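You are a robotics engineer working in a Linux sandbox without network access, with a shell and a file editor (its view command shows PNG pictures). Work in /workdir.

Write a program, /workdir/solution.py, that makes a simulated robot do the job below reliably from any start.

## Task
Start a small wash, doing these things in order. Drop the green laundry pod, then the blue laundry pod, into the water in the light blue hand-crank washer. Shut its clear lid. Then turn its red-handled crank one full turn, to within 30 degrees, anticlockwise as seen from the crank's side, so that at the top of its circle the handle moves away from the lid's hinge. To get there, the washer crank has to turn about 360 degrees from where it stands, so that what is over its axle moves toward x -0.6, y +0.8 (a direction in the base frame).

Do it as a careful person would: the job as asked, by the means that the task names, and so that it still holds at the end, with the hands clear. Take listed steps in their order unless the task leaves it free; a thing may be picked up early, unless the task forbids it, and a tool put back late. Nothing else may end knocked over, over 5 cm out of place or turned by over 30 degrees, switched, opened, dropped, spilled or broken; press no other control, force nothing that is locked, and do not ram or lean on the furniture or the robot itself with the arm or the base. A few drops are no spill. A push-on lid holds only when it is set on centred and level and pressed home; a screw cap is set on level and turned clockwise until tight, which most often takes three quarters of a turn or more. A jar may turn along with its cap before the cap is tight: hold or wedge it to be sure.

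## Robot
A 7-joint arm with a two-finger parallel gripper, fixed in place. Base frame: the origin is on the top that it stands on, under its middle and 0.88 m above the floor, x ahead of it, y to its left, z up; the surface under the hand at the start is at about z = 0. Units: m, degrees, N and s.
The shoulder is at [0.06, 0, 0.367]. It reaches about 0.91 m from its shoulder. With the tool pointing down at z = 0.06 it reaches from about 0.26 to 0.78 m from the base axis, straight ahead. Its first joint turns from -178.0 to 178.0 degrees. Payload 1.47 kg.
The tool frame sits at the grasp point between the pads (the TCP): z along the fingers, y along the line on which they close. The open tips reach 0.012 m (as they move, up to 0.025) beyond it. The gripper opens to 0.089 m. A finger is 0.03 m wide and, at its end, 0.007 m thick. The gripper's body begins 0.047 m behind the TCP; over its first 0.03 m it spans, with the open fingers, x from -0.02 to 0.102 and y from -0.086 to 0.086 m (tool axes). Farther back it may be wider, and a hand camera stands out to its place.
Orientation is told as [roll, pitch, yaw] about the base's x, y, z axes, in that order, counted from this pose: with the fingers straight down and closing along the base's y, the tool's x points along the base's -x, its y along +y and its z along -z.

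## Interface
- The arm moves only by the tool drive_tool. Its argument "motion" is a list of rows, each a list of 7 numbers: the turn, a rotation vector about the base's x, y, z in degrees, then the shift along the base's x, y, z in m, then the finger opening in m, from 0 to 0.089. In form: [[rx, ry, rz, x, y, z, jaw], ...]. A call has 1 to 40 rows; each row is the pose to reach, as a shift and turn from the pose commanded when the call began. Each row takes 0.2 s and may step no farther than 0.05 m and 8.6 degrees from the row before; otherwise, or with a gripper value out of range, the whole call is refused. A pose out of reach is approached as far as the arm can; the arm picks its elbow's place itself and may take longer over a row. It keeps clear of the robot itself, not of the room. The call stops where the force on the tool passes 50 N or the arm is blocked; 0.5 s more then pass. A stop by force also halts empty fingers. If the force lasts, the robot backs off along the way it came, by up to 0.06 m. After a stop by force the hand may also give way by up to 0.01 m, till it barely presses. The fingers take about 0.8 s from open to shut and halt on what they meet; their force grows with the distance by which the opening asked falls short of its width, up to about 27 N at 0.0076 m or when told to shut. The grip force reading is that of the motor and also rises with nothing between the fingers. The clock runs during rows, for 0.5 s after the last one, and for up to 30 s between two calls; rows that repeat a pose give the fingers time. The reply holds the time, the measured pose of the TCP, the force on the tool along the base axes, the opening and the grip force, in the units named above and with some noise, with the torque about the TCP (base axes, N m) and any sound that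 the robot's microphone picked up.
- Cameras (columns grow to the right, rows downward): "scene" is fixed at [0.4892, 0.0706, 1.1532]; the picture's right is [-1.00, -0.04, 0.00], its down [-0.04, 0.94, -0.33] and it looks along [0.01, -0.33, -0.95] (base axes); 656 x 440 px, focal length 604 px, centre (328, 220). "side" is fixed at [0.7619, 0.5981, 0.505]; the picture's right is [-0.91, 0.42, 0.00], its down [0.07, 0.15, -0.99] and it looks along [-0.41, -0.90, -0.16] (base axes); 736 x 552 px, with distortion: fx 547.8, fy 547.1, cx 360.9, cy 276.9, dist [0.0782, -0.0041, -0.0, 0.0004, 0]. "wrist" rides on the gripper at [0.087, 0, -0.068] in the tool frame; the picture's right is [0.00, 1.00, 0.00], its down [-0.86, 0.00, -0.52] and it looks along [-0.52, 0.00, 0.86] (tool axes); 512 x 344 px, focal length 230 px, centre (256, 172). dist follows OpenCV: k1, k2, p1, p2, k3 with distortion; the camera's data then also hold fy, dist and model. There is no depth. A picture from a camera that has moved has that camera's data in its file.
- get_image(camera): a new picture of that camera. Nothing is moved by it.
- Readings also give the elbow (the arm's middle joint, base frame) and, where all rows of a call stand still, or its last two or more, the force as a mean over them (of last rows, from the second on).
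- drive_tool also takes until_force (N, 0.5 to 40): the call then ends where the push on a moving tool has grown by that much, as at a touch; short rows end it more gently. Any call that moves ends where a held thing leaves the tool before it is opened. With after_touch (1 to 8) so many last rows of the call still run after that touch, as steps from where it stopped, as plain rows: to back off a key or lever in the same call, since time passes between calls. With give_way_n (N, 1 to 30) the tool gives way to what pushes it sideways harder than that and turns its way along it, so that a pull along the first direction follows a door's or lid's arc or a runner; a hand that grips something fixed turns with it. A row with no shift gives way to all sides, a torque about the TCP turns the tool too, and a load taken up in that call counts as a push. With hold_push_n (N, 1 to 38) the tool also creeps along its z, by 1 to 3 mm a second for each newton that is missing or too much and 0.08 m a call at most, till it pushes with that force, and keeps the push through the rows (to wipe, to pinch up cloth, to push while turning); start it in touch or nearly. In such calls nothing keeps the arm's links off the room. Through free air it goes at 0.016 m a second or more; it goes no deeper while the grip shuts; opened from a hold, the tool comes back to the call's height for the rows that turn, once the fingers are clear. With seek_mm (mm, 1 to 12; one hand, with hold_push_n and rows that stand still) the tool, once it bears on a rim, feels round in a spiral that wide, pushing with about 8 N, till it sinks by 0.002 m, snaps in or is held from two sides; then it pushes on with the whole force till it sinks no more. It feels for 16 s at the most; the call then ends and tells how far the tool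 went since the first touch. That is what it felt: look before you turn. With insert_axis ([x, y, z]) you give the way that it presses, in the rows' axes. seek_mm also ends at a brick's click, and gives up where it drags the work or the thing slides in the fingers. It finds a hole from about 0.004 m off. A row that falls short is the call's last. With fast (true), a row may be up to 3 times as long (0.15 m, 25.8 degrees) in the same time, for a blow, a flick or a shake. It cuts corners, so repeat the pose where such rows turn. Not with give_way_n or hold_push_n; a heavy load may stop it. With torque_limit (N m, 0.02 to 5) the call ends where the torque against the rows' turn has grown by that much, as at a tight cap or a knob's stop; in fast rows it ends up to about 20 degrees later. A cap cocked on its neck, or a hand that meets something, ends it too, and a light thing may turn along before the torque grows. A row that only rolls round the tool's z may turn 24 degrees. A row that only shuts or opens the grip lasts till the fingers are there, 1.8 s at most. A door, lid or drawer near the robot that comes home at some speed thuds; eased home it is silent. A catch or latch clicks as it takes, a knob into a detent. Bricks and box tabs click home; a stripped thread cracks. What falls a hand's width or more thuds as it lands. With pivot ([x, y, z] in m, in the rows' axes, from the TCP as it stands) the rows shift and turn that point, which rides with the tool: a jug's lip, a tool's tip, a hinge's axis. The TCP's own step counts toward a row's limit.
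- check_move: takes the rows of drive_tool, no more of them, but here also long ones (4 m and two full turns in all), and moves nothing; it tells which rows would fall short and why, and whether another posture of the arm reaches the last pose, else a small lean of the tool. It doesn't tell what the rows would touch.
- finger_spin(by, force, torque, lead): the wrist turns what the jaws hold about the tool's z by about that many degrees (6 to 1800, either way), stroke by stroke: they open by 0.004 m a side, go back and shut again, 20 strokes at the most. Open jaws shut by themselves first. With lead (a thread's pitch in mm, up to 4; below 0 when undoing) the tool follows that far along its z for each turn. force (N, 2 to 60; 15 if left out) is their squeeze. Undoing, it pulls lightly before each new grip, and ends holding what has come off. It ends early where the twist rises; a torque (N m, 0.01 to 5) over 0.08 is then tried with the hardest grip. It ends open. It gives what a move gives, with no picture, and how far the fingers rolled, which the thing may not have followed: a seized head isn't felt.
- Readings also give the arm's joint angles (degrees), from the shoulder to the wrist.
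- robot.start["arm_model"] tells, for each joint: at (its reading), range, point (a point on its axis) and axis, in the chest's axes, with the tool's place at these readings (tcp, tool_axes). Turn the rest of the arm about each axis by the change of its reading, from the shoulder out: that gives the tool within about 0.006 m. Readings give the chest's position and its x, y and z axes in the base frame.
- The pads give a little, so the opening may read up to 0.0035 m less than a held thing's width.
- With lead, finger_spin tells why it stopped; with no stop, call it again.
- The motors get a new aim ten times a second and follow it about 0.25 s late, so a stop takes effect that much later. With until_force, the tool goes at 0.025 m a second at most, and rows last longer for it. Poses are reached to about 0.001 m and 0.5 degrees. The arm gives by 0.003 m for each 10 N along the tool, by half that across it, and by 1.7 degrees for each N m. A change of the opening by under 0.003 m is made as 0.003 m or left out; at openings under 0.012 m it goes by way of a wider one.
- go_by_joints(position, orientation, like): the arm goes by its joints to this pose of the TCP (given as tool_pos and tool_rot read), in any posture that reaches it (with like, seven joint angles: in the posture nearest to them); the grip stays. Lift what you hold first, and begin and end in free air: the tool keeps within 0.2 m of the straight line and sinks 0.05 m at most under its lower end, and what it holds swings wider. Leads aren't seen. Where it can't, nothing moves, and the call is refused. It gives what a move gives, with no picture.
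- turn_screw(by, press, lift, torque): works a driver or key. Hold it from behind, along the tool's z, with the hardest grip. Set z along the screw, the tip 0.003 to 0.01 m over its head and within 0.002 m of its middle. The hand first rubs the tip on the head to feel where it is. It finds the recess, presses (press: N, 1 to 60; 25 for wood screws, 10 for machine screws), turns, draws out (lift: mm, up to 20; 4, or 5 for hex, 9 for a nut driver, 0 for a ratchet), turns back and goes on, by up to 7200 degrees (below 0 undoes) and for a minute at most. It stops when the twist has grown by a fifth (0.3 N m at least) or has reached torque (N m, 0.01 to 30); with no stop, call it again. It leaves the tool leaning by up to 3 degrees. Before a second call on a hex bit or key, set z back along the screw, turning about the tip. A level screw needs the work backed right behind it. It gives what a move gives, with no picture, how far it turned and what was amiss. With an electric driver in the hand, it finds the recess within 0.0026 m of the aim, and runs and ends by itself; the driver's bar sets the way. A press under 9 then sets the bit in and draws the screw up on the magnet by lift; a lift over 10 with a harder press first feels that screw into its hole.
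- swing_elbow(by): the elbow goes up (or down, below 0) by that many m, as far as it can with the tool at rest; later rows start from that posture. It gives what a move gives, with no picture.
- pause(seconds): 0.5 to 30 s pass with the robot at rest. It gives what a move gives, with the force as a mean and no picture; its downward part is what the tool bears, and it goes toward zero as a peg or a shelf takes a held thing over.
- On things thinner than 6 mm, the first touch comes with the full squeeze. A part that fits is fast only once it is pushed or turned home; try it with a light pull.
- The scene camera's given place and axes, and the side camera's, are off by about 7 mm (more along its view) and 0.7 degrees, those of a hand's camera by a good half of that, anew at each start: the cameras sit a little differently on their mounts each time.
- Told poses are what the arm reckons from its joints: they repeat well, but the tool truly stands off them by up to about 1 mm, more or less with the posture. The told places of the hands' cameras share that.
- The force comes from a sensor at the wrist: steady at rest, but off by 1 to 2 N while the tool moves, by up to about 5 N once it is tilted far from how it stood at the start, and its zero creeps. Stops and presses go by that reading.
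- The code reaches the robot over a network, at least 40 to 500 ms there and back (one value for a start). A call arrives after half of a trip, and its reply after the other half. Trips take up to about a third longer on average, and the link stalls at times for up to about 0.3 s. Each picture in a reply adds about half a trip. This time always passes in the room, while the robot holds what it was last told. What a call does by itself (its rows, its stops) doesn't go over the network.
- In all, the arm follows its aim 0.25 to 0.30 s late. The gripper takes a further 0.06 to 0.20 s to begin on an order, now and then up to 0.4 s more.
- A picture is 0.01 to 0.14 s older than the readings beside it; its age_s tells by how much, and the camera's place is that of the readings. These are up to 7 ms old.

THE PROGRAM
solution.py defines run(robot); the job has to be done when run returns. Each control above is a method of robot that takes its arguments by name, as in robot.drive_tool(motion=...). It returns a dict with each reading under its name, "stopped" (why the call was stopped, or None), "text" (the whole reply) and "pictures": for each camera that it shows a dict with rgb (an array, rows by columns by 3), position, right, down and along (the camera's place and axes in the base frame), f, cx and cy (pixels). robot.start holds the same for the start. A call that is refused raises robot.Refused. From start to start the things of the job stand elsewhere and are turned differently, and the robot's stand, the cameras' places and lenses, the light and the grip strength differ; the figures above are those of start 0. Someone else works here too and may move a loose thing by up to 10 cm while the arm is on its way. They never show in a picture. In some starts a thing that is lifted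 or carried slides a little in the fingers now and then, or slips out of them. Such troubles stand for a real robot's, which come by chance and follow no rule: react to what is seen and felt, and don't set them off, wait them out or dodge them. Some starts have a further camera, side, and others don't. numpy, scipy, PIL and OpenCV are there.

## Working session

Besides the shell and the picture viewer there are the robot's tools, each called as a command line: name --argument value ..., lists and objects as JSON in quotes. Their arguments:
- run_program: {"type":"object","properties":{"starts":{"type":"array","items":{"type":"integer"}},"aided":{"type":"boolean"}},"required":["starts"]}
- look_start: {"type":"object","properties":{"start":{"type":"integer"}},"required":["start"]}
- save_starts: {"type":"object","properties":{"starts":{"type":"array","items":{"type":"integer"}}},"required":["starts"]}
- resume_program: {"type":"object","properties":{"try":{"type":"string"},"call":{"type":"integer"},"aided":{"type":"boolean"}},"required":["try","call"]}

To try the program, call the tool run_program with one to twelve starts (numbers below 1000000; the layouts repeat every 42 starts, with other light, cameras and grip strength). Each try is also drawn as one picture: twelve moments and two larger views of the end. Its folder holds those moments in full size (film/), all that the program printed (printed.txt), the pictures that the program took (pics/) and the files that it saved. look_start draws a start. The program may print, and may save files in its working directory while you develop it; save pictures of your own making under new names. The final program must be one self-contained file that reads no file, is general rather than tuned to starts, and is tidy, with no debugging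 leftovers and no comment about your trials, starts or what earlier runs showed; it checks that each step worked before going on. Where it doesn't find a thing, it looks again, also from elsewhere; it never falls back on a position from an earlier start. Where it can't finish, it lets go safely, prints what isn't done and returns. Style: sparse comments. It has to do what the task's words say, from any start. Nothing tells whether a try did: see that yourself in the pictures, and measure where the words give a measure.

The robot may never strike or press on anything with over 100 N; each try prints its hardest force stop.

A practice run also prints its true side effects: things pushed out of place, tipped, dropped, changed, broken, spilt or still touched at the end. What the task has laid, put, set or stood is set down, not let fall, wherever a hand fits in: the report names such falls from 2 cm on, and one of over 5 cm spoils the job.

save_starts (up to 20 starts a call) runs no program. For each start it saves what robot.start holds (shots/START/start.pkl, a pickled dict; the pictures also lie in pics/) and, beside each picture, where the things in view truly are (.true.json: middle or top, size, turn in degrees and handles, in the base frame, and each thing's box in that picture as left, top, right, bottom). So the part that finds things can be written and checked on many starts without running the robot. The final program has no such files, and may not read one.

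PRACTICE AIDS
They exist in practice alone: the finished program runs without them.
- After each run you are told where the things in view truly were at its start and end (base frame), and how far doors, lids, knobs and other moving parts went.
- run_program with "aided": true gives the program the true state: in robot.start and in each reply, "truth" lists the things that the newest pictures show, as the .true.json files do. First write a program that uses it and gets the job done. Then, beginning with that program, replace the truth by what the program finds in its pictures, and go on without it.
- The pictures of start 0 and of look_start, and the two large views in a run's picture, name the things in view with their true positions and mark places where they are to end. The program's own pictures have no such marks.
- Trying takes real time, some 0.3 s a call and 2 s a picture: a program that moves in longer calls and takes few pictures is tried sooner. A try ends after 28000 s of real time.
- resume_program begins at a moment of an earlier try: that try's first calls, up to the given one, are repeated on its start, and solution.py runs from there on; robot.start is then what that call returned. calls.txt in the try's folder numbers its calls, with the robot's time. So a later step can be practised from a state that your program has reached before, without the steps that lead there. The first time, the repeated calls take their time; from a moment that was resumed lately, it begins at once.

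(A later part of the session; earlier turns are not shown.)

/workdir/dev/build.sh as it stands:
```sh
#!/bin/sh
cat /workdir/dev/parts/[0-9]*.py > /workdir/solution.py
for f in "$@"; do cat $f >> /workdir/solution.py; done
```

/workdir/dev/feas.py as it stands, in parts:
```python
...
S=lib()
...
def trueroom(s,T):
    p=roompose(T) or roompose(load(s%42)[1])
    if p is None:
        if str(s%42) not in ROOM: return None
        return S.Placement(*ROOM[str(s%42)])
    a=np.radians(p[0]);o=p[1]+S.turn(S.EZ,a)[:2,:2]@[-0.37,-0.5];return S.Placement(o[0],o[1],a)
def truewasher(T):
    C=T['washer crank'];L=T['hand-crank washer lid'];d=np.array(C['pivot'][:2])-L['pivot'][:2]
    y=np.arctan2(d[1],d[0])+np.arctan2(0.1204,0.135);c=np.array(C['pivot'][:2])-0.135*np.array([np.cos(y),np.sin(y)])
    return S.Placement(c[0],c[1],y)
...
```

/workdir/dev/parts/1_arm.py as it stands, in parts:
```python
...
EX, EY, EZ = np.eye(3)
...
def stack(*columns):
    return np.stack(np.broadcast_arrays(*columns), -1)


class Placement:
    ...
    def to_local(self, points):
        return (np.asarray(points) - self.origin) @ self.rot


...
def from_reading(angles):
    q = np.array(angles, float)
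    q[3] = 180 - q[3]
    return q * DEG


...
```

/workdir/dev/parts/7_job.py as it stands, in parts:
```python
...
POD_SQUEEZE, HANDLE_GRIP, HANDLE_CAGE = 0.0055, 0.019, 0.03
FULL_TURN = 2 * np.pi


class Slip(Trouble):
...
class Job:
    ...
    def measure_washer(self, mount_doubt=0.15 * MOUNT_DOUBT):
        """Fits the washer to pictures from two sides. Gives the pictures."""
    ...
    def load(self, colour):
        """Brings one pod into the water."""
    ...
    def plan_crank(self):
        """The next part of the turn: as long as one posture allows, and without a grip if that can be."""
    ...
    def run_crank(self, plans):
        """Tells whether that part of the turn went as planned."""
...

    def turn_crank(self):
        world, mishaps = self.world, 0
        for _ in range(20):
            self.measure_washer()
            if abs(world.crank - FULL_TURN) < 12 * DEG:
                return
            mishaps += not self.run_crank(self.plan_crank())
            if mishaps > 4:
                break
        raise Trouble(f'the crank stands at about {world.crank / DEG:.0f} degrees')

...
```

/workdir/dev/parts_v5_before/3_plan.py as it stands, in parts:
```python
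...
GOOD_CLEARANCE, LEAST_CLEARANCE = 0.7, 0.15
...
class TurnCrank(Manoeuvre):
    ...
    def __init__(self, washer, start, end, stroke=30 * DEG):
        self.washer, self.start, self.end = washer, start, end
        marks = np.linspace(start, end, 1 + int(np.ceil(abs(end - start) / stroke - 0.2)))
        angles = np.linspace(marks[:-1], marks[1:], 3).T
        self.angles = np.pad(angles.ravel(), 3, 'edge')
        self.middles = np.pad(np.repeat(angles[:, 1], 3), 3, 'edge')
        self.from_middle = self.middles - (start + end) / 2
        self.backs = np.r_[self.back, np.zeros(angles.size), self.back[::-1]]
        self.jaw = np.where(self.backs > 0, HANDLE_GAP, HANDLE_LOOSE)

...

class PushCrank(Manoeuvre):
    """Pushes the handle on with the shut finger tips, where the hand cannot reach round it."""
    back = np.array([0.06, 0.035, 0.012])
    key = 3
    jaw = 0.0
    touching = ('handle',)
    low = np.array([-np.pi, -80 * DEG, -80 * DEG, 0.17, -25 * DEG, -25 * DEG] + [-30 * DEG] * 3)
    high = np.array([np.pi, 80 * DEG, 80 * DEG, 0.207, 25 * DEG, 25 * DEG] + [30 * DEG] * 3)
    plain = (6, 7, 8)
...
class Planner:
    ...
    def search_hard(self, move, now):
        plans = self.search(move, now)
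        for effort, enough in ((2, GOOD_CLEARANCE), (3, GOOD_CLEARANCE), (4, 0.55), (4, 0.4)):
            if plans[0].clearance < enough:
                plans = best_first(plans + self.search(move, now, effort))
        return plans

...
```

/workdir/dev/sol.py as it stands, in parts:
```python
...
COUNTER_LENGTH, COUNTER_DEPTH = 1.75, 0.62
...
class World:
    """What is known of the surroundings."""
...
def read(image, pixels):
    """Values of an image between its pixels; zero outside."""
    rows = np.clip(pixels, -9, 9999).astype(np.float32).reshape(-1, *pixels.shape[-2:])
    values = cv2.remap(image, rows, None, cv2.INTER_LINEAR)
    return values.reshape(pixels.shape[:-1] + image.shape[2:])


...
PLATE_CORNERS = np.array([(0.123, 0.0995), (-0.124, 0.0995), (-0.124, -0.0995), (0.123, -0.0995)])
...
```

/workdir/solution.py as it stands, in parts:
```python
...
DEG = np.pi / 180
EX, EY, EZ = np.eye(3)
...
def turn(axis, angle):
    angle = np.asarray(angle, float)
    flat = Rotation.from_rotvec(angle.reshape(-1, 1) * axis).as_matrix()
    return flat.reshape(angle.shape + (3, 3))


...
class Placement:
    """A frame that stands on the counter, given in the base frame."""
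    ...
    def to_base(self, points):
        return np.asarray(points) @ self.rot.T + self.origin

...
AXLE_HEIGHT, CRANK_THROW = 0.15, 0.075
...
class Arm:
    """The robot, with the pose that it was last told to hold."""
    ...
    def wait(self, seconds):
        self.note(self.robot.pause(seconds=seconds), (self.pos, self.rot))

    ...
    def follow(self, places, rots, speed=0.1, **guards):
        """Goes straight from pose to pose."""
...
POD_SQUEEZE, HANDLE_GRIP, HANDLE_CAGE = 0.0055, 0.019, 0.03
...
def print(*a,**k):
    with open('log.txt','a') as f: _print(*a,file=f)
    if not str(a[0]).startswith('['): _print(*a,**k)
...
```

```bash
cd /workdir; grep -v ODD runs/064_start1045/log.txt | cut -c1-170 | tail -40; echo; grep -v ODD runs/064_start1018/log.txt | cut -c1-190 | sed -n '/TipLid/,$p' | head -70
```

```text
[  22   8]   pods green []
[  22   8]   pods blue [('(0.2174 -0.0346 23.0)', 0.97, False, '')]
[  22   8]   pods blue [('(0.2194 -0.0058 25.0)', 0.45, False, '')]
[  22   8]   pods blue [('(0.2173 -0.0027 24.0)', 0.98, False, '')]
[  22   9]   pods blue []
[  43  10] reach Look 1.31 [-92,-23,28,171,-6,43,141] 
[  43  10]   pods green [('(0.0387 -0.1531 -6.0)', 1.0, True, '')]
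[  48  11] reach Pick 0.74 [-96,-12,-5,171,0,39,162] 
[  59  11]   grip 0.028 0.0 F [0.1, -0.1, 0.3] crank 0
[  61  11]   grip 0.012 0.1 F [0.3, -0.1, 0.4] crank 0
[  82  12]    go None [-124,-21,-6,162,9,59,-134] dev 8 room 1.84
[  82  12] reach Look 1.42 [-132,-20,2,162,12,59,-136] 
[  82  12]   pods green [('(-0.0120 -0.1923 -8.0)', 1.0, True, '')]
[ 120  58] reach Pick 0.47 [-92,-12,1,173,-34,33,-3] 
[ 121  58]   pods green [('(-0.0122 -0.1913 -1.0)', 1.0, True, '')]
[ 126  58]   pods green [('(-0.0112 -0.1910 -4.0)', 0.86, True, '')]
[ 131  58]   grip 0.0428 7.5 F [0.7, -0.5, 6.1] crank 0
[ 132  58]    ! stopped in row 3: the held thing left the tool; the commanded pose is now the measured one [] F [0.0, -0.1, 0.0] pos [-0.0024, -0.191, 0.0548]
The green pod slipped from the fingers.
[ 134  59]   pods green [('(-0.0170 -0.1959 -12.0)', 0.85, True, '')]
[ 147  61] reach Look 1.51 [-112,-18,-20,162,7,49,149] 
[ 147  61]   pods green [('(-0.0184 -0.1968 -7.0)', 1.0, True, '')]
[ 186 121] reach Pick 0.26 [-73,-14,-24,173,-44,35,0] 
[ 187 121]   pods green [('(-0.0174 -0.1957 0.0)', 1.0, True, '')]
[ 191 121]    ! stopped in row 2: the force on the tool changed by as much as was asked; the commanded pose now lies on the row's line, as far along as the tool got [] F 
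[ 191 121]   pods green [('(-0.0175 -0.1951 -2.0)', 0.99, True, '')]
[ 193 121]    ! stopped in row 1: the force on the tool changed by as much as was asked; the commanded pose now lies on the row's line, as far along as the tool got [] F 
[ 209 122] reach Look 1.34 [-146,-21,20,163,21,50,144] 
[ 209 122]   pods green [('(-0.0182 -0.1965 -9.0)', 1.0, True, '')]
[ 248 178] reach Pick 0.25 [-81,-14,-15,173,-41,33,-1] 
[ 249 178]   pods green [('(-0.0174 -0.1949 -1.0)', 1.0, True, '')]
[ 253 178]   pods green [('(-0.0163 -0.1950 -5.0)', 0.86, True, '')]
[ 257 178]    ! stopped in row 4: the arm was blocked (forearm on something outside); the commanded pose is now the measured one [] F [-0.5, 0.3, 0.1] pos [-0.0119, -0.19
[ 258 178]   grip 0.0396 0.6 F [0.0, 0.3, 1.6] crank 0
[ 260 178]    ! stopped in row 2: the held thing left the tool; the commanded pose is now the measured one [] F [0.0, 1.0, 3.3] pos [-0.0126, -0.1939, 0.0387]
[ 260 178]   grip 0.028 1.0 F [0.0, 1.0, 3.3] crank 0
[ 263 178]   grip 0.012 0.5 F [-0.9, 0.3, 6.1] crank 0
[ 278 179] reach Look 1.42 [-124,-28,28,163,6,54,147] 
[ 278 179]   pods green [('(-0.0357 -0.2126 4.0)', 1.0, True, '')]
Stopped: no safe way was found for the arm. Not done: drop in the green pod, drop in the blue pod, shut the lid, turn the crank

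[ 130  15] reach TipLid 1.31 [-17,16,25,79,-19,59,54] 
[ 137  15]    ! None ['heard: click'] F [0.2, 0.4, 0.2] pos [0.6336, 0.0142, 0.4306]
[ 145  15] reach PushLid 1.45 [-10,20,19,93,-4,77,28] 
[ 150  15]    ! stopped in row 2: the force on the tool changed by as much as was asked; the commanded pose now lies on the row's line, as far along as the tool got [] F [-0.2, 0.4, 1.0] pos
Done: shut the lid
[ 155  16] reach LookAtWasher 1.72 [-8,14,18,92,-24,74,87] 
[ 155  16]   fit 1 (0.6383 0.0175 265.8) c -0.4 [54 13  0] [0.9 1.  0. ] True 
[ 161  17] reach LookAtWasher 1.72 [-4,13,1,89,-3,76,-41] 
[ 161  17]   fit 1 (0.6381 0.0180 266.0) c 0.0 [47 18  0] [0.98 1.   0.  ] True 
[ 161  18]   fit 2 (0.6381 0.0176 265.8) c -0.3 [102  31   0] [0.94 1.   0.  ] True [-3.8 -0.8 -4.6 -0.  -0.2 -0. ]
[ 177  25] reach GuideCrank 1.32 [2,53,-26,44,4,101,76] -0-90
[ 189  25]    ! stopped in row 8: the force on the tool passed its limit at 50 N (the readings are from after the stop); the commanded pose is now the measured one [] F [0.6, 2.4, 6.1] pos [
[ 197  26]    go None [101,3,-112,140,-20,-6,91] dev 7 self 2.23
[ 201  26] reach LookAtWasher 1.72 [45,-11,-42,123,-23,47,60] 
[ 201  26]   fit 1 (0.6324 0.0267 259.7) c 31.3 [1 3 2] [0.02 0.17 0.33] False 
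[ 201  27]   fit 1 (0.6190 0.0445 265.6) c 73.3 [1 3 2] [0.02 0.17 0.25] False 
[ 201  27]   fit 1 (0.4715 0.0282 296.9) c 4.0 [45 17 10] [0.78 0.94 1.  ] True 
[ 205  28]    go None [33,-4,-30,112,-14,66,107] dev 7 self 2.23
[ 207  28] reach LookAtWasher 1.72 [20,3,-18,101,-5,84,154] 
[ 207  28]   fit 1 (0.4703 0.0284 296.7) c 29.7 [66  0  0] [0.96 0.   0.  ] False 
[ 207  28]   fit 1 (0.4703 0.0284 296.0) c 1.6 [66 18  0] [0.96 1.   0.  ] True 
[ 207  29]   fit 2 (0.4709 0.0286 295.8) c 1.2 [112  36   9] [0.88 1.   1.  ] True [-3.7 -0.5 -4.2 -0.1 -0.2 -0. ]
[ 220  35] reach GuideCrank 0.79 [15,31,-37,84,11,86,42] 1-91
[ 245  36] reach LookAtWasher 1.72 [6,-37,-14,146,-2,50,-21] 
[ 245  36]   fit 1 (0.4699 0.0281 296.1) c 82.8 [61 18  0] [0.9 1.  0. ] True 
[ 251  36] reach LookAtWasher 1.72 [-15,-16,19,124,-7,68,100] 
[ 251  37]   fit 1 (0.4700 0.0288 296.1) c 86.4 [59  7  4] [0.92 0.88 1.  ] True 
[ 251  37]   fit 2 (0.4701 0.0284 296.1) c 82.0 [120  24   4] [0.91 0.96 1.  ] True [-3.9 -0.6 -4.5 -0.1 -0.2 -0. ]
[ 267  44] reach GuideCrank 0.80 [8,79,-29,34,-16,123,45] 82-172
[ 289  44] reach LookAtWasher 1.72 [15,4,-19,100,0,83,76] 
[ 289  45]   fit 1 (0.4714 0.0276 295.7) c 169.3 [48 13 14] [0.72 1.   1.  ] True 
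[ 294  45]    go None [-35,4,14,87,15,96,-50] dev 7 room 1.66
[ 296  45]    go None [-35,4,14,87,15,96,-50] dev 7 room 1.68
[ 296  45] reach LookAtWasher 1.31 [-29,4,7,87,15,96,-50] 
[ 296  45]   fit 1 (0.4714 0.0273 295.5) c 169.3 [70 18 13] [0.97 1.   1.  ] True 
[ 296  46]   fit 2 (0.4715 0.0273 295.6) c 169.2 [117  31  27] [0.85 1.   1.  ] True [-3.8 -0.7 -4.2 -0.  -0.2 -0. ]
[ 314  52] reach GuideCrank 0.83 [8,54,-54,91,60,90,-2] 169-289
[ 337  53]    tool None [-26,70,-21,74,126,107,-90] dev 2
[ 347  53] reach LookAtWasher 1.61 [21,-11,-30,116,4,72,-79] 
[ 347  53]   fit 1 (0.4705 0.0284 296.4) c 294.4 [51 18  0] [0.91 1.   0.  ] True 
[ 354  54] reach LookAtWasher 1.72 [18,-8,-7,117,-17,74,106] 
[ 354  54]   fit 1 (0.4701 0.0289 295.8) c 291.1 [57 18  0] [0.93 1.   0.  ] True 
[ 354  55]   fit 2 (0.4704 0.0288 295.8) c 290.7 [107  36   0] [0.91 1.   0.  ] True [-4.1 -0.8 -4.4 -0.  -0.2 -0. ]
[ 362  56] reach GuideCrank 1.30 [14,60,-18,46,-16,103,60] 291-360
[ 382  56] reach LookAtWasher 1.72 [25,-9,-8,119,-23,74,100] 
[ 382  57]   fit 1 (0.4707 0.0289 296.3) c 358.6 [55 10  0] [0.96 0.91 0.  ] True 
[ 388  57] reach LookAtWasher 1.69 [18,-28,-18,133,-11,62,-26] 
[ 388  58]   fit 1 (0.4698 0.0286 296.0) c 357.6 [66 18  0] [0.92 1.   0.  ] True 
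[ 388  58]   fit 2 (0.4703 0.0285 295.7) c 357.1 [117  28   0] [0.91 0.97 0.  ] True [-3.8 -0.9 -4.6 -0.  -0.2 -0. ]
Done: turn the crank
```

View /workdir/runs/064_start1018/film.png

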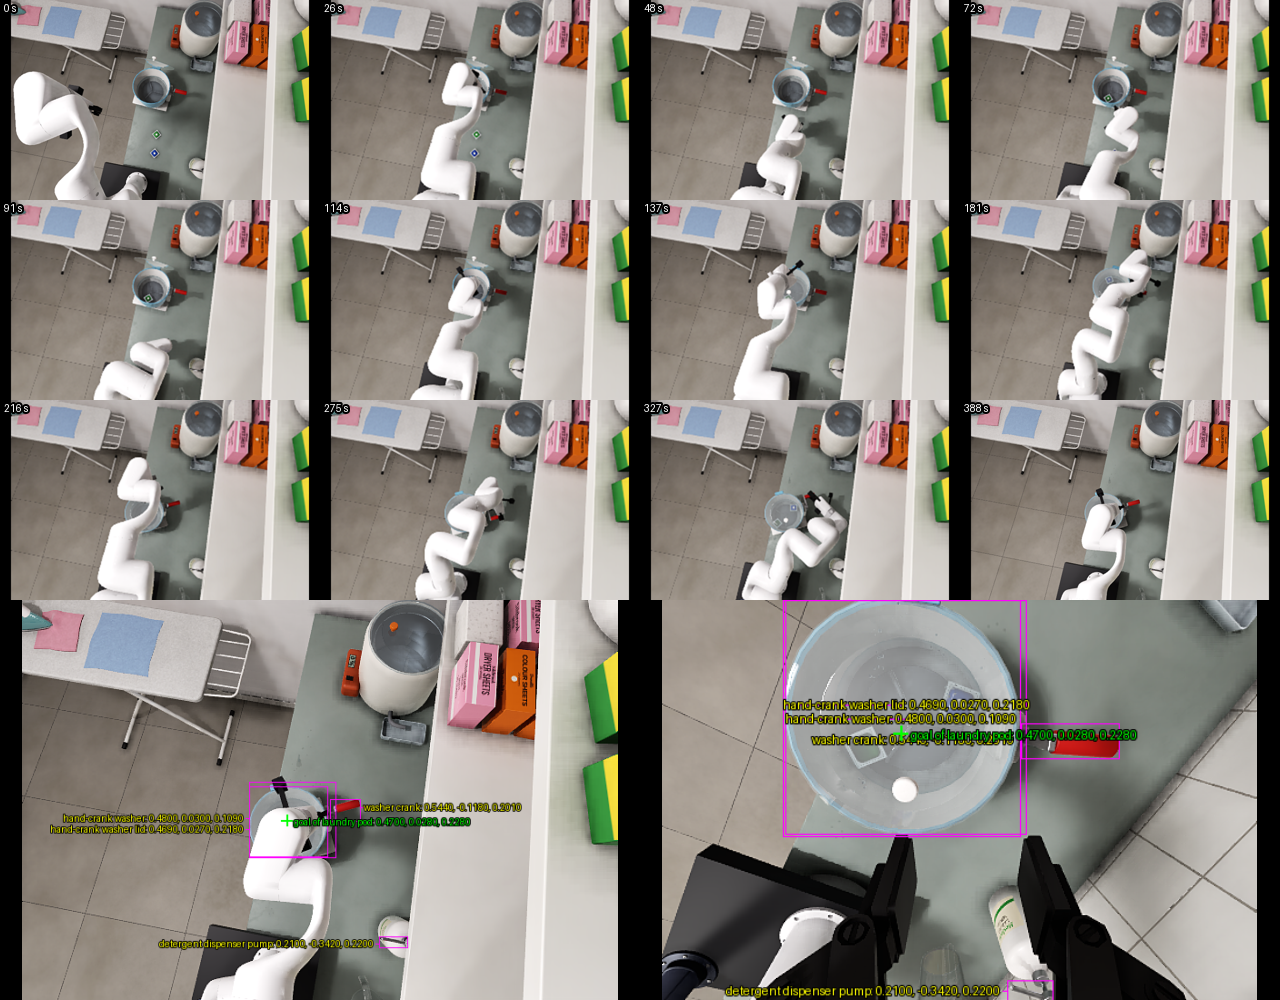

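```bash
cd /workdir/dev; ls e*.py; for f in e7.py e9.py e10.py e11.py e13.py; do [ -f $f ] && { echo "== $f"; cat $f; }; done; cat ov.py; OMP_NUM_THREADS=1 python ov.py; grep -n "" ../runs/064_start1018/calls.txt | sed -n 68,90p
```

```text
e1.py
e10.py
e11.py
e12.py
e13.py
e14.py
e15.py
e16.py
e2.py
e3.py
e4.py
e5.py
e6.py
e7.py
e8.py
e9.py
explib.py
== e7.py
_print=print
def run(robot):
    class A(Arm):
        def __init__(s,robot):
            s.robot=robot;s.jaw=HANDLE_GRIP;s.clicks=0;s.note(robot.start)
    a=A(robot)
    W=Placement(0.6389,0.0168,266.3*DEG)
    ax=W.rot[:,0];c=W.to_base(AXLE_HEIGHT*EZ);h=W.to_base(handle_point(0.19,0.0))
    def state():
        robot.get_image(camera='scene');a.wait(0.5)
        return [(t['centre'],t.get('now',t.get('yaw'))) for t in a.reply['truth'] if t['name'] in('hand-crank washer','washer crank')]
    a.grip(0.06)
    y=W.rot.T@a.rot[:,1];R=turn(ax,-np.arctan2(-y[2],-y[1]))
    p0,r0=h+R@(a.pos-h),R@a.rot
    _print(a.follow([h+turn(ax,-np.arctan2(-y[2],-y[1])/2)@(a.pos-h),p0],[turn(ax,-np.arctan2(-y[2],-y[1])/2)@a.rot,r0],until_force=5),(W.rot.T@r0).round(2),state())
    for name,jaw,amp in (('air',0.089,8),('tangent',0.034,20)):
        a.grip(jaw)
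        for k in range(4):
            for i in range(10):
                angs=np.array([.5,1,.5,0,-.5,-1,-.5,0]*2)*amp*DEG
                st=a.follow([p0+W.to_base(handle_point(0.19,t))-h for t in angs],[r0]*len(angs),until_force=20)
                if st: break
            s=state();_print(name,k,a.reply['t'],st and st[:30],a.reply['wrist_force'],s)
            if s[0][0][0]<0.62: return
== e9.py

def run(robot):
    job=Job(robot);job.survey();w=job.world;seen={}
    for spot,dist in (((.3,.2,.05),.38),((1.3,.3,.05),.55)):
        try:
            job.reach(Look(w.room.to_base(spot),dist,job.arm.jaw))
        except Trouble: continue
        for t in robot.get_image(camera='wrist')['truth']:
            if 0<t['centre'][2]<.4 and 'size' in t and 'pod' not in t['name'] and 'washer' not in t['name']: seen[t['name']]=t
    _print('room',_P(w.room))
    for n,t in seen.items(): _print(n,t['centre'],t['yaw'],t['size'],t.get('handles',''))
== e10.py
_print=print
def run(robot):
    class A(Arm):
        def __init__(s,robot):
            s.robot=robot;s.jaw=HANDLE_GRIP;s.clicks=0;s.note(robot.start)
    a=A(robot)
    W=Placement(0.6389,0.0168,266.3*DEG)
    ax=W.rot[:,0];c=W.to_base(AXLE_HEIGHT*EZ)
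    def state():
        robot.get_image(camera='scene');a.wait(0.5)
        return [(t['centre'],t.get('now',t.get('yaw'))) for t in a.reply['truth'] if t['name'] in('hand-crank washer','washer crank')]
    done=0
    for pull in PULLS:
        d=(pull-done)*ax;done=pull;c=c+d
        a.follow([a.pos+d],[a.rot],speed=0.03);_print(pull,a.reply['wrist_force'],state())
        p0,r0=a.pos,a.rot;t0=a.reply['t'];op=a.opening
        for i in range(25):
            R=turn(ax,np.array([15,30,15,0]*2)*DEG)
            st=a.follow([c+r@(p0-c) for r in R],[r@r0 for r in R],until_force=20)
            if st or abs(a.opening-op)>.003: break
        _print('loaded for',a.reply['t']-t0,st and st[:40],op,a.opening,state())
        if i<24: break
PULLS=[0.03,0.02,0.012,0.006,0.0]
== e11.py
_print=print
BIAS=0.0015
def run(robot):
    class A(Arm):
        def __init__(s,robot):
            s.robot=robot;s.jaw=HANDLE_GRIP;s.clicks=0;s.note(robot.start)
    a=A(robot)
    W=Placement(0.6389,0.0168,266.3*DEG)
    ax=W.rot[:,0];c=W.to_base(AXLE_HEIGHT*EZ)
    p0,r0=a.pos,a.rot;t0=a.reply['t'];op=a.opening
    a.wait(.5);f0=a.force
    b=BIAS*EZ
    a.follow([p0+b],[r0]);a.wait(.5);_print('F',f0,a.force,p0,op)
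    for i in range(40):
        R=turn(ax,np.array([15,30,15,0]*2)*DEG)
        st=a.follow([c+r@(p0-c)+b for r in R],[r@r0 for r in R],until_force=20)
        if st or abs(a.opening-op)>.003: break
    _print('loaded for',a.reply['t']-t0,st and st[:40],op,a.opening,a.force)
== e13.py
def run(robot):
    s=robot.start;print(s['joint angles'],s['elbow'],s['stopped'])
    for c in ('scene','side'):
        try: robot.get_image(camera=c)
        except robot.Refused: pass
from feas import *
for s in range(42):
    if s in (6,8,28,41): continue
    d,T=load(s);r=trueroom(s,T)
    if r is None: print(s,'?');continue
    w=truewasher(T);c=r.to_local(w.to_base(np.c_[S.PLATE_CORNERS,[0]*4]))
    print(s,'room xy',r.to_local(w.origin)[:2].round(3),'yaw %.0f'%np.degrees(S.wrap(w.yaw-r.yaw)),'plate x %.3f %.3f ymax %.3f'%(c[:,0].min(),c[:,0].max(),c[:,1].max()),'OVER' if c[:,1].max()>.615 else '','ran' if s in (0,1,2,3,4,5,7,12,13,16,21,25,35,15,9,10,34) else '')
0 room xy [0.923 0.341] yaw -144 plate x 0.765 1.082 ymax 0.495  ran
1 room xy [1.042 0.485] yaw 150 plate x 0.886 1.199 ymax 0.632 OVER ran
2 room xy [1.058 0.405] yaw 111 plate x 0.921 1.195 ymax 0.555  ran
3 room xy [0.957 0.275] yaw 145 plate x 0.799 1.116 ymax 0.427  ran
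4 room xy [1.075 0.413] yaw 118 plate x 0.929 1.221 ymax 0.569  ran
5 room xy [1.02  0.507] yaw -84 plate x 0.908 1.133 ymax 0.641 OVER ran
7 room xy [1.08  0.377] yaw 74 plate x 0.950 1.210 ymax 0.523  ran
9 room xy [1.049 0.342] yaw -162 plate x 0.901 1.198 ymax 0.475  ran
10 room xy [1.008 0.517] yaw -94 plate x 0.900 1.115 ymax 0.647 OVER ran
11 room xy [0.881 0.462] yaw 157 plate x 0.728 1.034 ymax 0.603  
12 room xy [1.023 0.298] yaw -6 plate x 0.890 1.155 ymax 0.409  ran
13 room xy [1.077 0.415] yaw -101 plate x 0.956 1.199 ymax 0.555  ran
14 room xy [0.987 0.436] yaw -46 plate x 0.829 1.144 ymax 0.594  
15 room xy [1.027 0.305] yaw -172 plate x 0.891 1.163 ymax 0.421  ran
16 room xy [1.006 0.362] yaw 8 plate x 0.870 1.142 ymax 0.477  ran
17 room xy [1.057 0.358] yaw 94 plate x 0.950 1.164 ymax 0.487  
18 room xy [1.06  0.339] yaw 38 plate x 0.901 1.218 ymax 0.494  
19 room xy [0.925 0.416] yaw 48 plate x 0.769 1.081 ymax 0.574  
20 room xy [0.944 0.387] yaw 148 plate x 0.787 1.102 ymax 0.537  
21 room xy [0.973 0.308] yaw -145 plate x 0.816 1.132 ymax 0.460  ran
22 room xy [1.045 0.434] yaw 115 plate x 0.904 1.188 ymax 0.588  
23 room xy [1.088 0.477] yaw 78 plate x 0.965 1.212 ymax 0.618 OVER 
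24 room xy [1.071 0.439] yaw 97 plate x 0.958 1.185 ymax 0.573  
25 room xy [1.038 0.328] yaw -73 plate x 0.907 1.169 ymax 0.475  ran
26 room xy [1.066 0.297] yaw 158 plate x 0.915 1.218 ymax 0.436  
27 room xy [0.776 0.475] yaw 122 plate x 0.626 0.926 ymax 0.632 OVER 
29 room xy [1.064 0.478] yaw -167 plate x 0.922 1.206 ymax 0.603  
30 room xy [1.065 0.314] yaw 161 plate x 0.916 1.215 ymax 0.449  
31 room xy [0.892 0.417] yaw 178 plate x 0.765 1.020 ymax 0.522  
32 room xy [0.991 0.405] yaw 91 plate x 0.890 1.092 ymax 0.530  
33 room xy [0.973 0.31 ] yaw 135 plate x 0.816 1.131 ymax 0.467  
34 room xy [1.008 0.387] yaw -92 plate x 0.904 1.111 ymax 0.514  ran
35 room xy [1.12  0.449] yaw 3 plate x 0.991 1.248 ymax 0.555  ran
36 room xy [0.918 0.452] yaw -93 plate x 0.811 1.025 ymax 0.582  
37 room xy [1.082 0.517] yaw -157 plate x 0.930 1.235 ymax 0.658 OVER 
38 room xy [1.033 0.382] yaw 177 plate x 0.905 1.162 ymax 0.488  
39 room xy [1.062 0.3  ] yaw 80 plate x 0.942 1.181 ymax 0.438  
40 room xy [0.978 0.389] yaw 119 plate x 0.831 1.126 ymax 0.545  
68:68 137.2 s drive_tool
69:69 140.5 s pause
70:70 143.3 s drive_tool
71:71 145.4 s go_by_joints
72:72 149.2 s drive_tool
73:73 150.4 s drive_tool
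74:74 152.4 s drive_tool
75:75 155.1 s go_by_joints
76:76 155.4 s get_image
77:77 158.6 s go_by_joints
78:78 160.8 s go_by_joints
79:79 161.1 s get_image
80:80 171.7 s drive_tool
81:81 173.8 s go_by_joints
82:82 176.0 s go_by_joints
83:83 177.3 s go_by_joints
84:84 181.3 s drive_tool
85:85 182.9 s drive_tool
86:86 185.7 s drive_tool
87:87 189.4 s drive_tool
88:88 191.2 s drive_tool
89:89 194.8 s drive_tool
90:90 196.7 s go_by_joints
```

```bash
cd /workdir/dev; ls ../runs | grep -E "start(178|220|472|514|556|1018|1060)"; cat > e17.py <<'E'


def run(robot):
    class A(Arm):
        def __init__(s,robot):
            s.robot=robot;s.jaw=HANDLE_GRIP;s.clicks=0;s.note(robot.start)
        def note(s,reply,aim=None):
            s.reply=reply;return Arm.note(s,reply,aim)
    a=A(robot)
    W=Placement(0.6389,0.0168,266.3*DEG)
    ax=W.rot[:,0];c=W.to_base(AXLE_HEIGHT*EZ)
    def state():
        robot.get_image(camera='scene');a.wait(0.5)
        return [(t['centre'],t.get('now',t.get('yaw'))) for t in a.reply['truth'] if t['name'] in('hand-crank washer','washer crank')]
    done=0
    print(state())
    for pull,n in PULLS:
        d=(pull-done)*ax;done=pull;c=c+d
        a.follow([a.pos+d],[a.rot],speed=0.03);print(pull,a.reply['wrist_force'],state())
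        p0,r0=a.pos,a.rot;t0=a.reply['t'];op=a.opening
        for i in range(n):
            R=turn(ax,np.array([15,30,15,0]*2)*DEG)
            st=a.follow([c+r@(p0-c) for r in R],[r@r0 for r in R],until_force=20)
            if st or abs(a.opening-op)>.003: break
        print('loaded for',a.reply['t']-t0,st and st[:40],op,a.opening,state())
        if i<n-1: break
PULLS=[(0.038,45),(0.0,45)]
E
./build.sh e17.py
```

```text
019_start178
020_start178
021_start178
022_start178
023_start178
024_start178
025_start178
026_start178
027_start178
028_start178
034_start178
035_start220
036_start220
037_start220
046_start472
047_start514
047_start556
057_start1018
063_start1060
064_start1018
```

resume_program --try "035_start220" --call 87 --aided true

```text
start 220: the program ran to its end; ended at 838 s after 102 calls; force stops 0; side effects: crank washer crank is still touched; picture: runs/065_start220/film.png
truly, at the start (base frame, m): laundry pod middle [0.362, -0.062, 0.009], turned 49.0 degrees; hand-crank washer middle [0.647, 0.014, 0.109], turned -94.0 degrees; laundry pod middle [0.239, -0.071, 0.009], turned -40.0 degrees; hand-crank washer lid middle [0.728, 0.011, 0.333], turned to 74.7 degrees (shut 0.0, open 100.0); washer crank middle [0.627, -0.146, 0.201], turned to -0.0 degrees (shut 0.0, open 360.0); floor cleaner bottle middle [0.09, -0.309, 0.709], turned 172.0 degrees; dryer sheet box middle [0.722, -0.305, 0.635], turned -179.0 degrees; floor cleaner bottle middle [0.091, -0.382, 0.709], turned 175.0 degrees; colour sheet box middle [0.722, -0.37, 0.635], turned -178.0 degrees
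truly, at the end (base frame, m): laundry pod middle [0.643, 0.089, 0.103], turned 149.0 degrees; hand-crank washer middle [0.646, 0.017, 0.109], turned -92.0 degrees; laundry pod middle [0.562, 0.018, 0.103], turned 173.0 degrees; hand-crank washer lid middle [0.636, 0.02, 0.218], turned to -0.0 degrees (shut 0.0, open 100.0); washer crank middle [0.634, -0.144, 0.201], turned to -4.6 degrees (shut 0.0, open 360.0); drip tub middle [0.915, -0.3, 0.014], turned 0.0 degrees; top centre laundry drawer middle [0.522, -0.106, -0.15], slid to 0.0 (shut 0.0, open 0.42); dryer sheet box middle [0.722, -0.305, 0.635], turned -179.0 degrees; detergent dispenser pump middle [0.21, -0.342, 0.22], slid to -0.0 (shut 0.0, open 0.014); colour sheet box middle [0.722, -0.37, 0.635], turned -178.0 degrees
truly, parts that move: hand-crank washer lid turns from 0 (shut) to 100 (open) degrees: 74.7 at the start, -0 to 74.7 on the way, -0 at the end; washer crank turns from 0 (shut) to 360 (open) degrees: -0 at the start, -5 to 5.4 on the way, -4.6 at the end; top centre laundry drawer slides from 0 (shut) to 420 (open) mm: 0 at the start, 0 to 0 on the way, 0 at the end; detergent dispenser pump slides from 0 (shut) to 14 (open) mm: -0 at the start, -0 to -0 on the way, -0 at the end
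[([0.647, 0.014, 0.109], -94.0), ([0.627, -0.146, 0.201], 0.1)]
0.038 [-1.8, 12.9, 2.7] [([0.645, -0.012, 0.109], -93.0), ([0.627, -0.172, 0.201], -1.1)]
loaded for 331.0 None 0.0236 0.024 [([0.644, -0.013, 0.109], -93.0), ([0.631, -0.173, 0.201], -3.9)]
0.0 [-0.7, -10.6, 6.4] [([0.646, 0.016, 0.109], -92.0), ([0.632, -0.144, 0.201], -3.1)]
loaded for 331.2 None 0.024 0.024 [([0.646, 0.017, 0.109], -92.0), ([0.634, -0.144, 0.201], -4.6)]
```

```bash
cd /workdir/runs; for r in 020 021 022 023 024 025 026 027 028 034; do echo "== $r"; cut -c1-220 ${r}_start178/printed.txt | tail -8; done; for r in 036 037; do echo == $r; cut -c1-200 ${r}_start220/printed.txt; done; ls 030* 031* 029* 033* -d; grep -n "50 N\|passed its limit" 047_start514/log.txt 046_start472/log.txt 035_start220/log.txt | cut -c1-200; grep -n "reach.*Crank" 047_start514/log.txt | head -3; cat 063_start1060/calls.txt | sed -n 75,130p | tr '\n' ';'
```

```text
== 020
grip_force: 20.0
joint angles: [6.3, 62.6, -54.1, 107.3, 105.7, 95.4, -19.5]
elbow: [0.337, -0.012, 0.4749]
joints allow a turn about the tool's z of: [190.0, -160.0]
chest position: [0.0, 0.0, 0.3669]
chest axes: [[1.0, 0.0, 0.0], [0.0, 1.0, 0.0], [0.0, 0.0, 1.0]]
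end F [-3.9, 1.7, 0.1] T [0.01, -0.1, 0.13] op 0.0232 20.0 pos [ 0.2039 -0.0439  0.0912]
     [('ndry pod', None, None), ('k washer', None, None), ('ndry pod', None, None), ('sher lid', None, None), ('er crank', None, None), ('y drawer', None, None)]
== 021
elbow: [0.3369, -0.0119, 0.474]
joints allow a turn about the tool's z of: [190.0, -160.0]
chest position: [0.0, 0.0, 0.3669]
chest axes: [[1.0, 0.0, 0.0], [0.0, 1.0, 0.0], [0.0, 0.0, 1.0]]
stopped in row 7: the held thing left the tool; the commanded pose is now the measured one
[('washer', [0.436, -0.007, 0.109], -62.0, 0, None), ('ry pod', [0.48, -0.05, 0.093], 6.0, 165, None), ('er lid', [0.426, -0.01, 0.218], None, None, -0.0), (' crank', [0.538, -0.135, 0.116], None, None, 229.1)]
[('washer', [0.436, -0.007, 0.109], -62.0, 0, None), ('er lid', [0.426, -0.01, 0.218], None, None, -0.0), (' crank', [0.538, -0.135, 0.116], None, None, 229.1)]
[('washer', [0.436, -0.007, 0.109], -62.0, 0, None), ('er lid', [0.426, -0.01, 0.218], None, None, -0.0), (' crank', [0.538, -0.135, 0.116], None, None, 229.1)]
== 022
12 231.8 None [-1.4, -0.1, -0.4] 0.0232 [([0.648, 0.014, 0.109], -94.0), ([0.603, -0.144, 0.106], 149.6)]
13 234.0 None [0.0, -1.2, -1.0] 0.0232 
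14 236.2 None [-3.2, -0.1, -0.2] 0.0232 
15 238.4 None [-0.1, -0.7, -0.8] 0.0232 
16 240.5 None [-2.5, 0.5, 0.3] 0.0232 
17 242.7 None [0.4, -1.5, -0.6] 0.0232 
18 244.9 None [-3.5, -0.3, -0.1] 0.0232 [([0.648, 0.014, 0.109], -94.0), ([0.602, -0.144, 0.106], 149.4)]
19 246.9 stopped in row 6: the force on the tool changed by as much as was asked; the commanded pose now lies on the row's line, as far along as the tool got [3.1, 5.9, 7.1] 0.0347 [([0.543, 0.036, 0.109], -67.0), ([0.56
== 023
still 358.2 0.0232 [([0.647, 0.014, 0.109], -94.0), ([0.598, -0.144, 0.109], 143.9)]
0.028 6 376.1 stopped in row 7: the force on the tool changed by as much as was asked; the commanded pose now lies on the row's line, as far along as the tool got [4.4, -0.5, 0.6] 0.0328 10.2 [([0.503, 0.019, 0.109], -58
== 024
                        ~~~~~~^^^^^
  File "solution.py", line 1671, in g
    r=f(self,*a,**k);after(self,r,*a,**k);return r
                     ~~~~~^^^^^^^^^^^^^^^
  File "solution.py", line 1685, in <lambda>
    _wrap(Arm,'grip',lambda s,r,j: j in(POD_GRIP,HANDLE_GRIP) and _log('  grip',s.opening,s.reply['grip_force'],'F',s.reply['wrist_force'],'crank %.0f'%(s.world.crank/DEG)))
                                                                                                                                                         ^^^^^^^
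AttributeError: 'A' object has no attribute 'world'
== 025
(-0.015, 0, 0.019) strokes 24 246.0 stopped in row 12: the force on the tool [1.3, 6.0, 4.5] 0.0232 0.0265 16.8 [([0.541, 0.026, 0.109], -72.0), ([0.574, -0.132, 0.099], 171.1)]
== 026
(0, 0, 0.019) strokes 12 201.7 stopped in row 6: the force on the tool  [2.0, -1.6, -0.3] 0.0232 0.0272 16.3 [([0.522, 0.018, 0.109], -68.0), ([0.553, -0.143, 0.197], 24.8)]
== 027
[[ 0.76 -0.   -0.65]
 [ 0.49 -0.65  0.58]
 [-0.42 -0.76 -0.5 ]] [ 0.2027122  -0.00913756  0.2316    ]
(0, 0, 0.034) strokes 200 548.0 None [0.9, -0.9, 0.2] 0.034 0.0344 0.1 [([0.518, 0.01, 0.109], -67.0), ([0.601, -0.129, 0.192], -35.7)]
(0, 0, 0.019) strokes 12 574.3 stopped in row 22: the arm was blocked ( [1.7, -1.3, 0.1] 0.02 0.0193 0.1 [([0.518, 0.01, 0.109], -67.0), ([0.604, -0.127, 0.189], -40.7)]
== 028
air 0 219.3 None [0.3, -0.2, -0.8] [([0.647, 0.014, 0.109], -94.0), ([0.627, -0.146, 0.201], -0.2)]
air 1 260.3 None [0.1, -0.3, -1.0] [([0.647, 0.014, 0.109], -94.0), ([0.627, -0.146, 0.201], -0.2)]
air 2 301.2 None [0.1, -0.4, -0.9] [([0.647, 0.014, 0.109], -94.0), ([0.627, -0.146, 0.201], -0.2)]
air 3 342.1 None [0.0, -0.4, -0.7] [([0.647, 0.014, 0.109], -94.0), ([0.627, -0.146, 0.201], -0.2)]
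tangent 0 434.2 None [1.5, -0.4, 0.3] [([0.647, 0.014, 0.109], -94.0), ([0.631, -0.146, 0.201], -5.1)]
tangent 1 525.0 None [1.8, -0.3, 0.4] [([0.647, 0.014, 0.109], -94.0), ([0.631, -0.146, 0.201], -5.1)]
tangent 2 615.7 None [1.0, -0.2, -0.2] [([0.647, 0.014, 0.109], -94.0), ([0.631, -0.146, 0.201], -4.9)]
tangent 3 706.3 None [0.4, -0.3, -0.5] [([0.517, 0.026, 0.109], -75.0), ([0.592, -0.12, 0.175], -61.0)]
== 034
0.03 [0.6, 10.8, 2.2] [([0.645, -0.006, 0.109], -93.0), ([0.627, -0.166, 0.201], -0.4)]
loaded for 48.69999999999999 stopped in row 14: the force on the tool 0.0236 0.0272 [([0.479, -0.038, 0.109], -52.0), ([0.57, -0.171, 0.201], 2.0)]
== 036
F [-1.6  0.9  0.3] [-1.9  1.4  2.6] [ 0.617  -0.1882  0.2302] 0.0236
loaded for 150.6 stopped in row 24: the force on the tool 0.0236 0.0188 [ 1.  -1.7 -4.5]
== 037
F [-1.6  0.9  0.3] [-1.5  0.6 -3.3] [ 0.617  -0.1882  0.2302] 0.0236
loaded for 106.1 stopped in row 24: the force on the tool 0.0236 0.0292 [ -5.   -1.4 -10. ]
029_start131
030_start127
031_start202
033_start0
033_start19
033_start23
64:[ 170  29] reach GuideCrank 1.21 [14,28,-33,88,5,69,78] -1-89
74:[ 239  45] reach TurnCrank 0.84 [-6,61,-54,59,54,112,-131] 90-210
84:[ 300  53] reach GuideCrank 1.04 [2,58,-51,79,71,84,31] 208-328
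75 146.3 s go_by_joints;76 150.1 s drive_tool;77 151.3 s drive_tool;78 153.4 s drive_tool;79 155.9 s go_by_joints;80 158.1 s go_by_joints;81 160.3 s go_by_joints;82 160.5 s get_image;83 163.4 s go_by_joints;84 165.6 s go_by_joints;85 165.8 s get_image;86 173.3 s drive_tool;87 175.0 s go_by_joints;88 176.5 s go_by_joints;89 180.5 s drive_tool;90 182.0 s drive_tool;91 184.6 s drive_tool;92 187.8 s drive_tool;93 189.3 s drive_tool;94 192.8 s drive_tool;95 194.9 s go_by_joints;96 196.3 s go_by_joints;97 197.8 s go_by_joints;98 199.3 s go_by_joints;99 200.8 s go_by_joints;100 201.0 s get_image;101 204.8 s go_by_joints;102 207.1 s go_by_joints;103 207.3 s get_image;104 215.5 s drive_tool;105 217.1 s go_by_joints;106 218.7 s go_by_joints;107 220.1 s go_by_joints;108 224.0 s drive_tool;109 225.3 s drive_tool;110 228.1 s drive_tool;111 230.9 s drive_tool;112 233.8 s drive_tool;113 235.2 s drive_tool;114 236.9 s drive_tool;115 240.3 s drive_tool;116 241.4 s go_by_joints;117 244.1 s drive_tool;118 245.2 s go_by_joints;119 249.6 s drive_tool;120 250.8 s go_by_joints;121 252.6 s go_by_joints;122 254.3 s go_by_joints;123 255.4 s go_by_joints;124 255.6 s get_image;125 258.5 s go_by_joints;126 260.7 s go_by_joints;127 263.0 s go_by_joints;128 265.2 s go_by_joints;129 265.5 s get_image;130 272.9 s drive_tool;
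```

```bash
cd /workdir/dev; grep -n "PLATE_CORNERS" parts/*.py; grep -n "class Placement" -A22 parts/1_arm.py
```

```text
parts/5_things.py:4:PLATE_CORNERS = np.array([(0.123, 0.0995), (-0.124, 0.0995), (-0.124, -0.0995), (0.123, -0.0995)])
parts/5_things.py:63:    corners = np.c_[PLATE_CORNERS, [PLATE_TOP] * 4]
44:class Placement:
45-    """A frame that stands on the counter, given in the base frame."""
46-
47-    def __init__(self, x, y, yaw):
48-        self.origin = np.array([x, y, 0.0])
49-        self.yaw = yaw
50-        self.rot = turn(EZ, yaw)
51-
52-    def to_base(self, points):
53-        return np.asarray(points) @ self.rot.T + self.origin
54-
55-    def to_local(self, points):
56-        return (np.asarray(points) - self.origin) @ self.rot
57-
58-
59-# ---------------------------------------------------------------- kinematics
60-
61-SHOULDER = np.array([0.06, 0.0, 0.367])
62-LINKS = [(SHOULDER, 0), ((0, 0, 0), -1), ((0, -0.293, 0), 1), ((0.0525, 0, 0), 1),
63-         ((0.0775, -0.3425, 0), 1), ((0, 0, 0), 1), ((0.076, 0.097, 0), -1)]
64-FLANGE_TO_TCP = 0.15
65-Q_LOW = np.array([-168, -75, -88, 7, -168, -88, -167]) * DEG
66-Q_HIGH = np.array([168, 95, 88, 150, 168, 170, 167]) * DEG
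```

```bash
cd /workdir/dev; python - <<'E'
p='parts/3_plan.py'; s=open(p).read()
s=s.replace("1 + int(np.ceil(abs(end - start) / stroke - 0.2)))","1 + max(int(np.ceil(abs(end - start) / stroke - 0.2)), 1))")
s=s.replace('''class PushCrank(Manoeuvre):''','''class DrawWasher(TurnCrank):
    """Takes the handle and pulls along the crank's axle."""

    def __init__(self, washer, crank, pull):
        super().__init__(washer, crank, crank)
        self.shifts = np.interp(np.arange(len(self.angles)), [3, 5], [0, pull])[:, None] * washer.rot[:, 0]

    def paths(self, x):
        pos, rot, cost = super().paths(x)
        return pos + self.shifts, rot, cost


class PushCrank(Manoeuvre):''')
open(p,'w').write(s)
p='parts/7_job.py'; s=open(p).read()
s=s.replace('''    def turn_crank(self):
        world, mishaps = self.world, 0
        for _ in range(20):
            self.measure_washer()
            if abs(world.crank - FULL_TURN) < 12 * DEG:
                return
            mishaps += not self.run_crank(self.plan_crank())
            if mishaps > 4:
                break
''','''    def draw_back(self):
        """Draws the washer fully onto the counter if its foot juts over the edge opposite the crank."""
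        world, room, washer = self.world, self.world.room, self.world.washer
        jut = room.to_local(washer.to_base(stack(*PLATE_CORNERS.T, 0)))[:, 1].max() - COUNTER_DEPTH
        if jut < 0.005 or washer.rot[:, 0] @ room.rot[:, 1] > -0.9:
            return
        shift = min(jut + 0.008, 0.034)
        plans = self.planner.search_hard(DrawWasher(washer, world.crank, shift + ARM_GIVE), self.arm.q)
        if plans[0].clearance > GOOD_CLEARANCE:
            if self.run_crank(plans):
                world.washer = Placement(*washer.to_base(shift * EX)[:2], washer.yaw)
            world.washer_doubt = 0.01
            self.measure_washer()

    def turn_crank(self):
        world, mishaps = self.world, 0
        self.measure_washer()
        self.draw_back()
        for _ in range(20):
            mishaps += not self.run_crank(self.plan_crank())
            self.measure_washer()
            if abs(world.crank - FULL_TURN) < 12 * DEG:
                return
            if mishaps > 4:
                break
''')
s=s.replace("FULL_TURN = 2 * np.pi\n","FULL_TURN = 2 * np.pi\nARM_GIVE = 0.011\n")
open(p,'w').write(s)
E
./build.sh dbg_tail.py; grep -n "def stack" -A4 parts/1_arm.py; cat > t_draw.py <<'E'
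from feas import *
for s in (10,5):
    d,T=load(s);w=S.World();w.room=trueroom(s,T);w.washer=truewasher(T);w.washer_doubt=0.002;w.lid=(0,0)
    P=S.Planner(w);q=S.from_reading(d['joint angles'])
    m=S.DrawWasher(w.washer,0.0,0.045);p=P.search_hard(m,q)[0]
    print(s,p.clearance,p.choice.round(3),w.washer.to_local(p.pos).round(3),(w.washer.rot.T@p.rot[3]).round(2))
E
OMP_NUM_THREADS=1 python t_draw.py
```

```text
40:def stack(*columns):
41-    return np.stack(np.broadcast_arrays(*columns), -1)
42-
43-
44-class Placement:
10 1.302556044289044 [ 0.135 -0.279  0.195  0.012 -0.035  0.022 -0.14  -0.01  -0.098] [[0.171 0.012 0.308]
 [0.179 0.008 0.279]
 [0.186 0.004 0.255]
 [0.192 0.002 0.236]
 [0.214 0.002 0.236]
 [0.237 0.002 0.236]
 [0.231 0.004 0.255]
 [0.224 0.008 0.279]
 [0.216 0.012 0.308]] [[-0.96  0.    0.28]
 [-0.04  0.99 -0.13]
 [-0.27 -0.14 -0.95]]
5 1.3022372658763612 [ 0.368 -0.313  0.198  0.012 -0.014 -0.051 -0.063 -0.015 -0.001] [[0.171 0.005 0.308]
 [0.181 0.003 0.279]
 [0.188 0.002 0.256]
 [0.194 0.001 0.237]
 [0.217 0.001 0.237]
 [0.239 0.001 0.237]
 [0.233 0.002 0.256]
 [0.226 0.003 0.279]
 [0.216 0.005 0.308]] [[-0.95 -0.    0.31]
 [-0.02  1.   -0.06]
 [-0.31 -0.06 -0.95]]
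```

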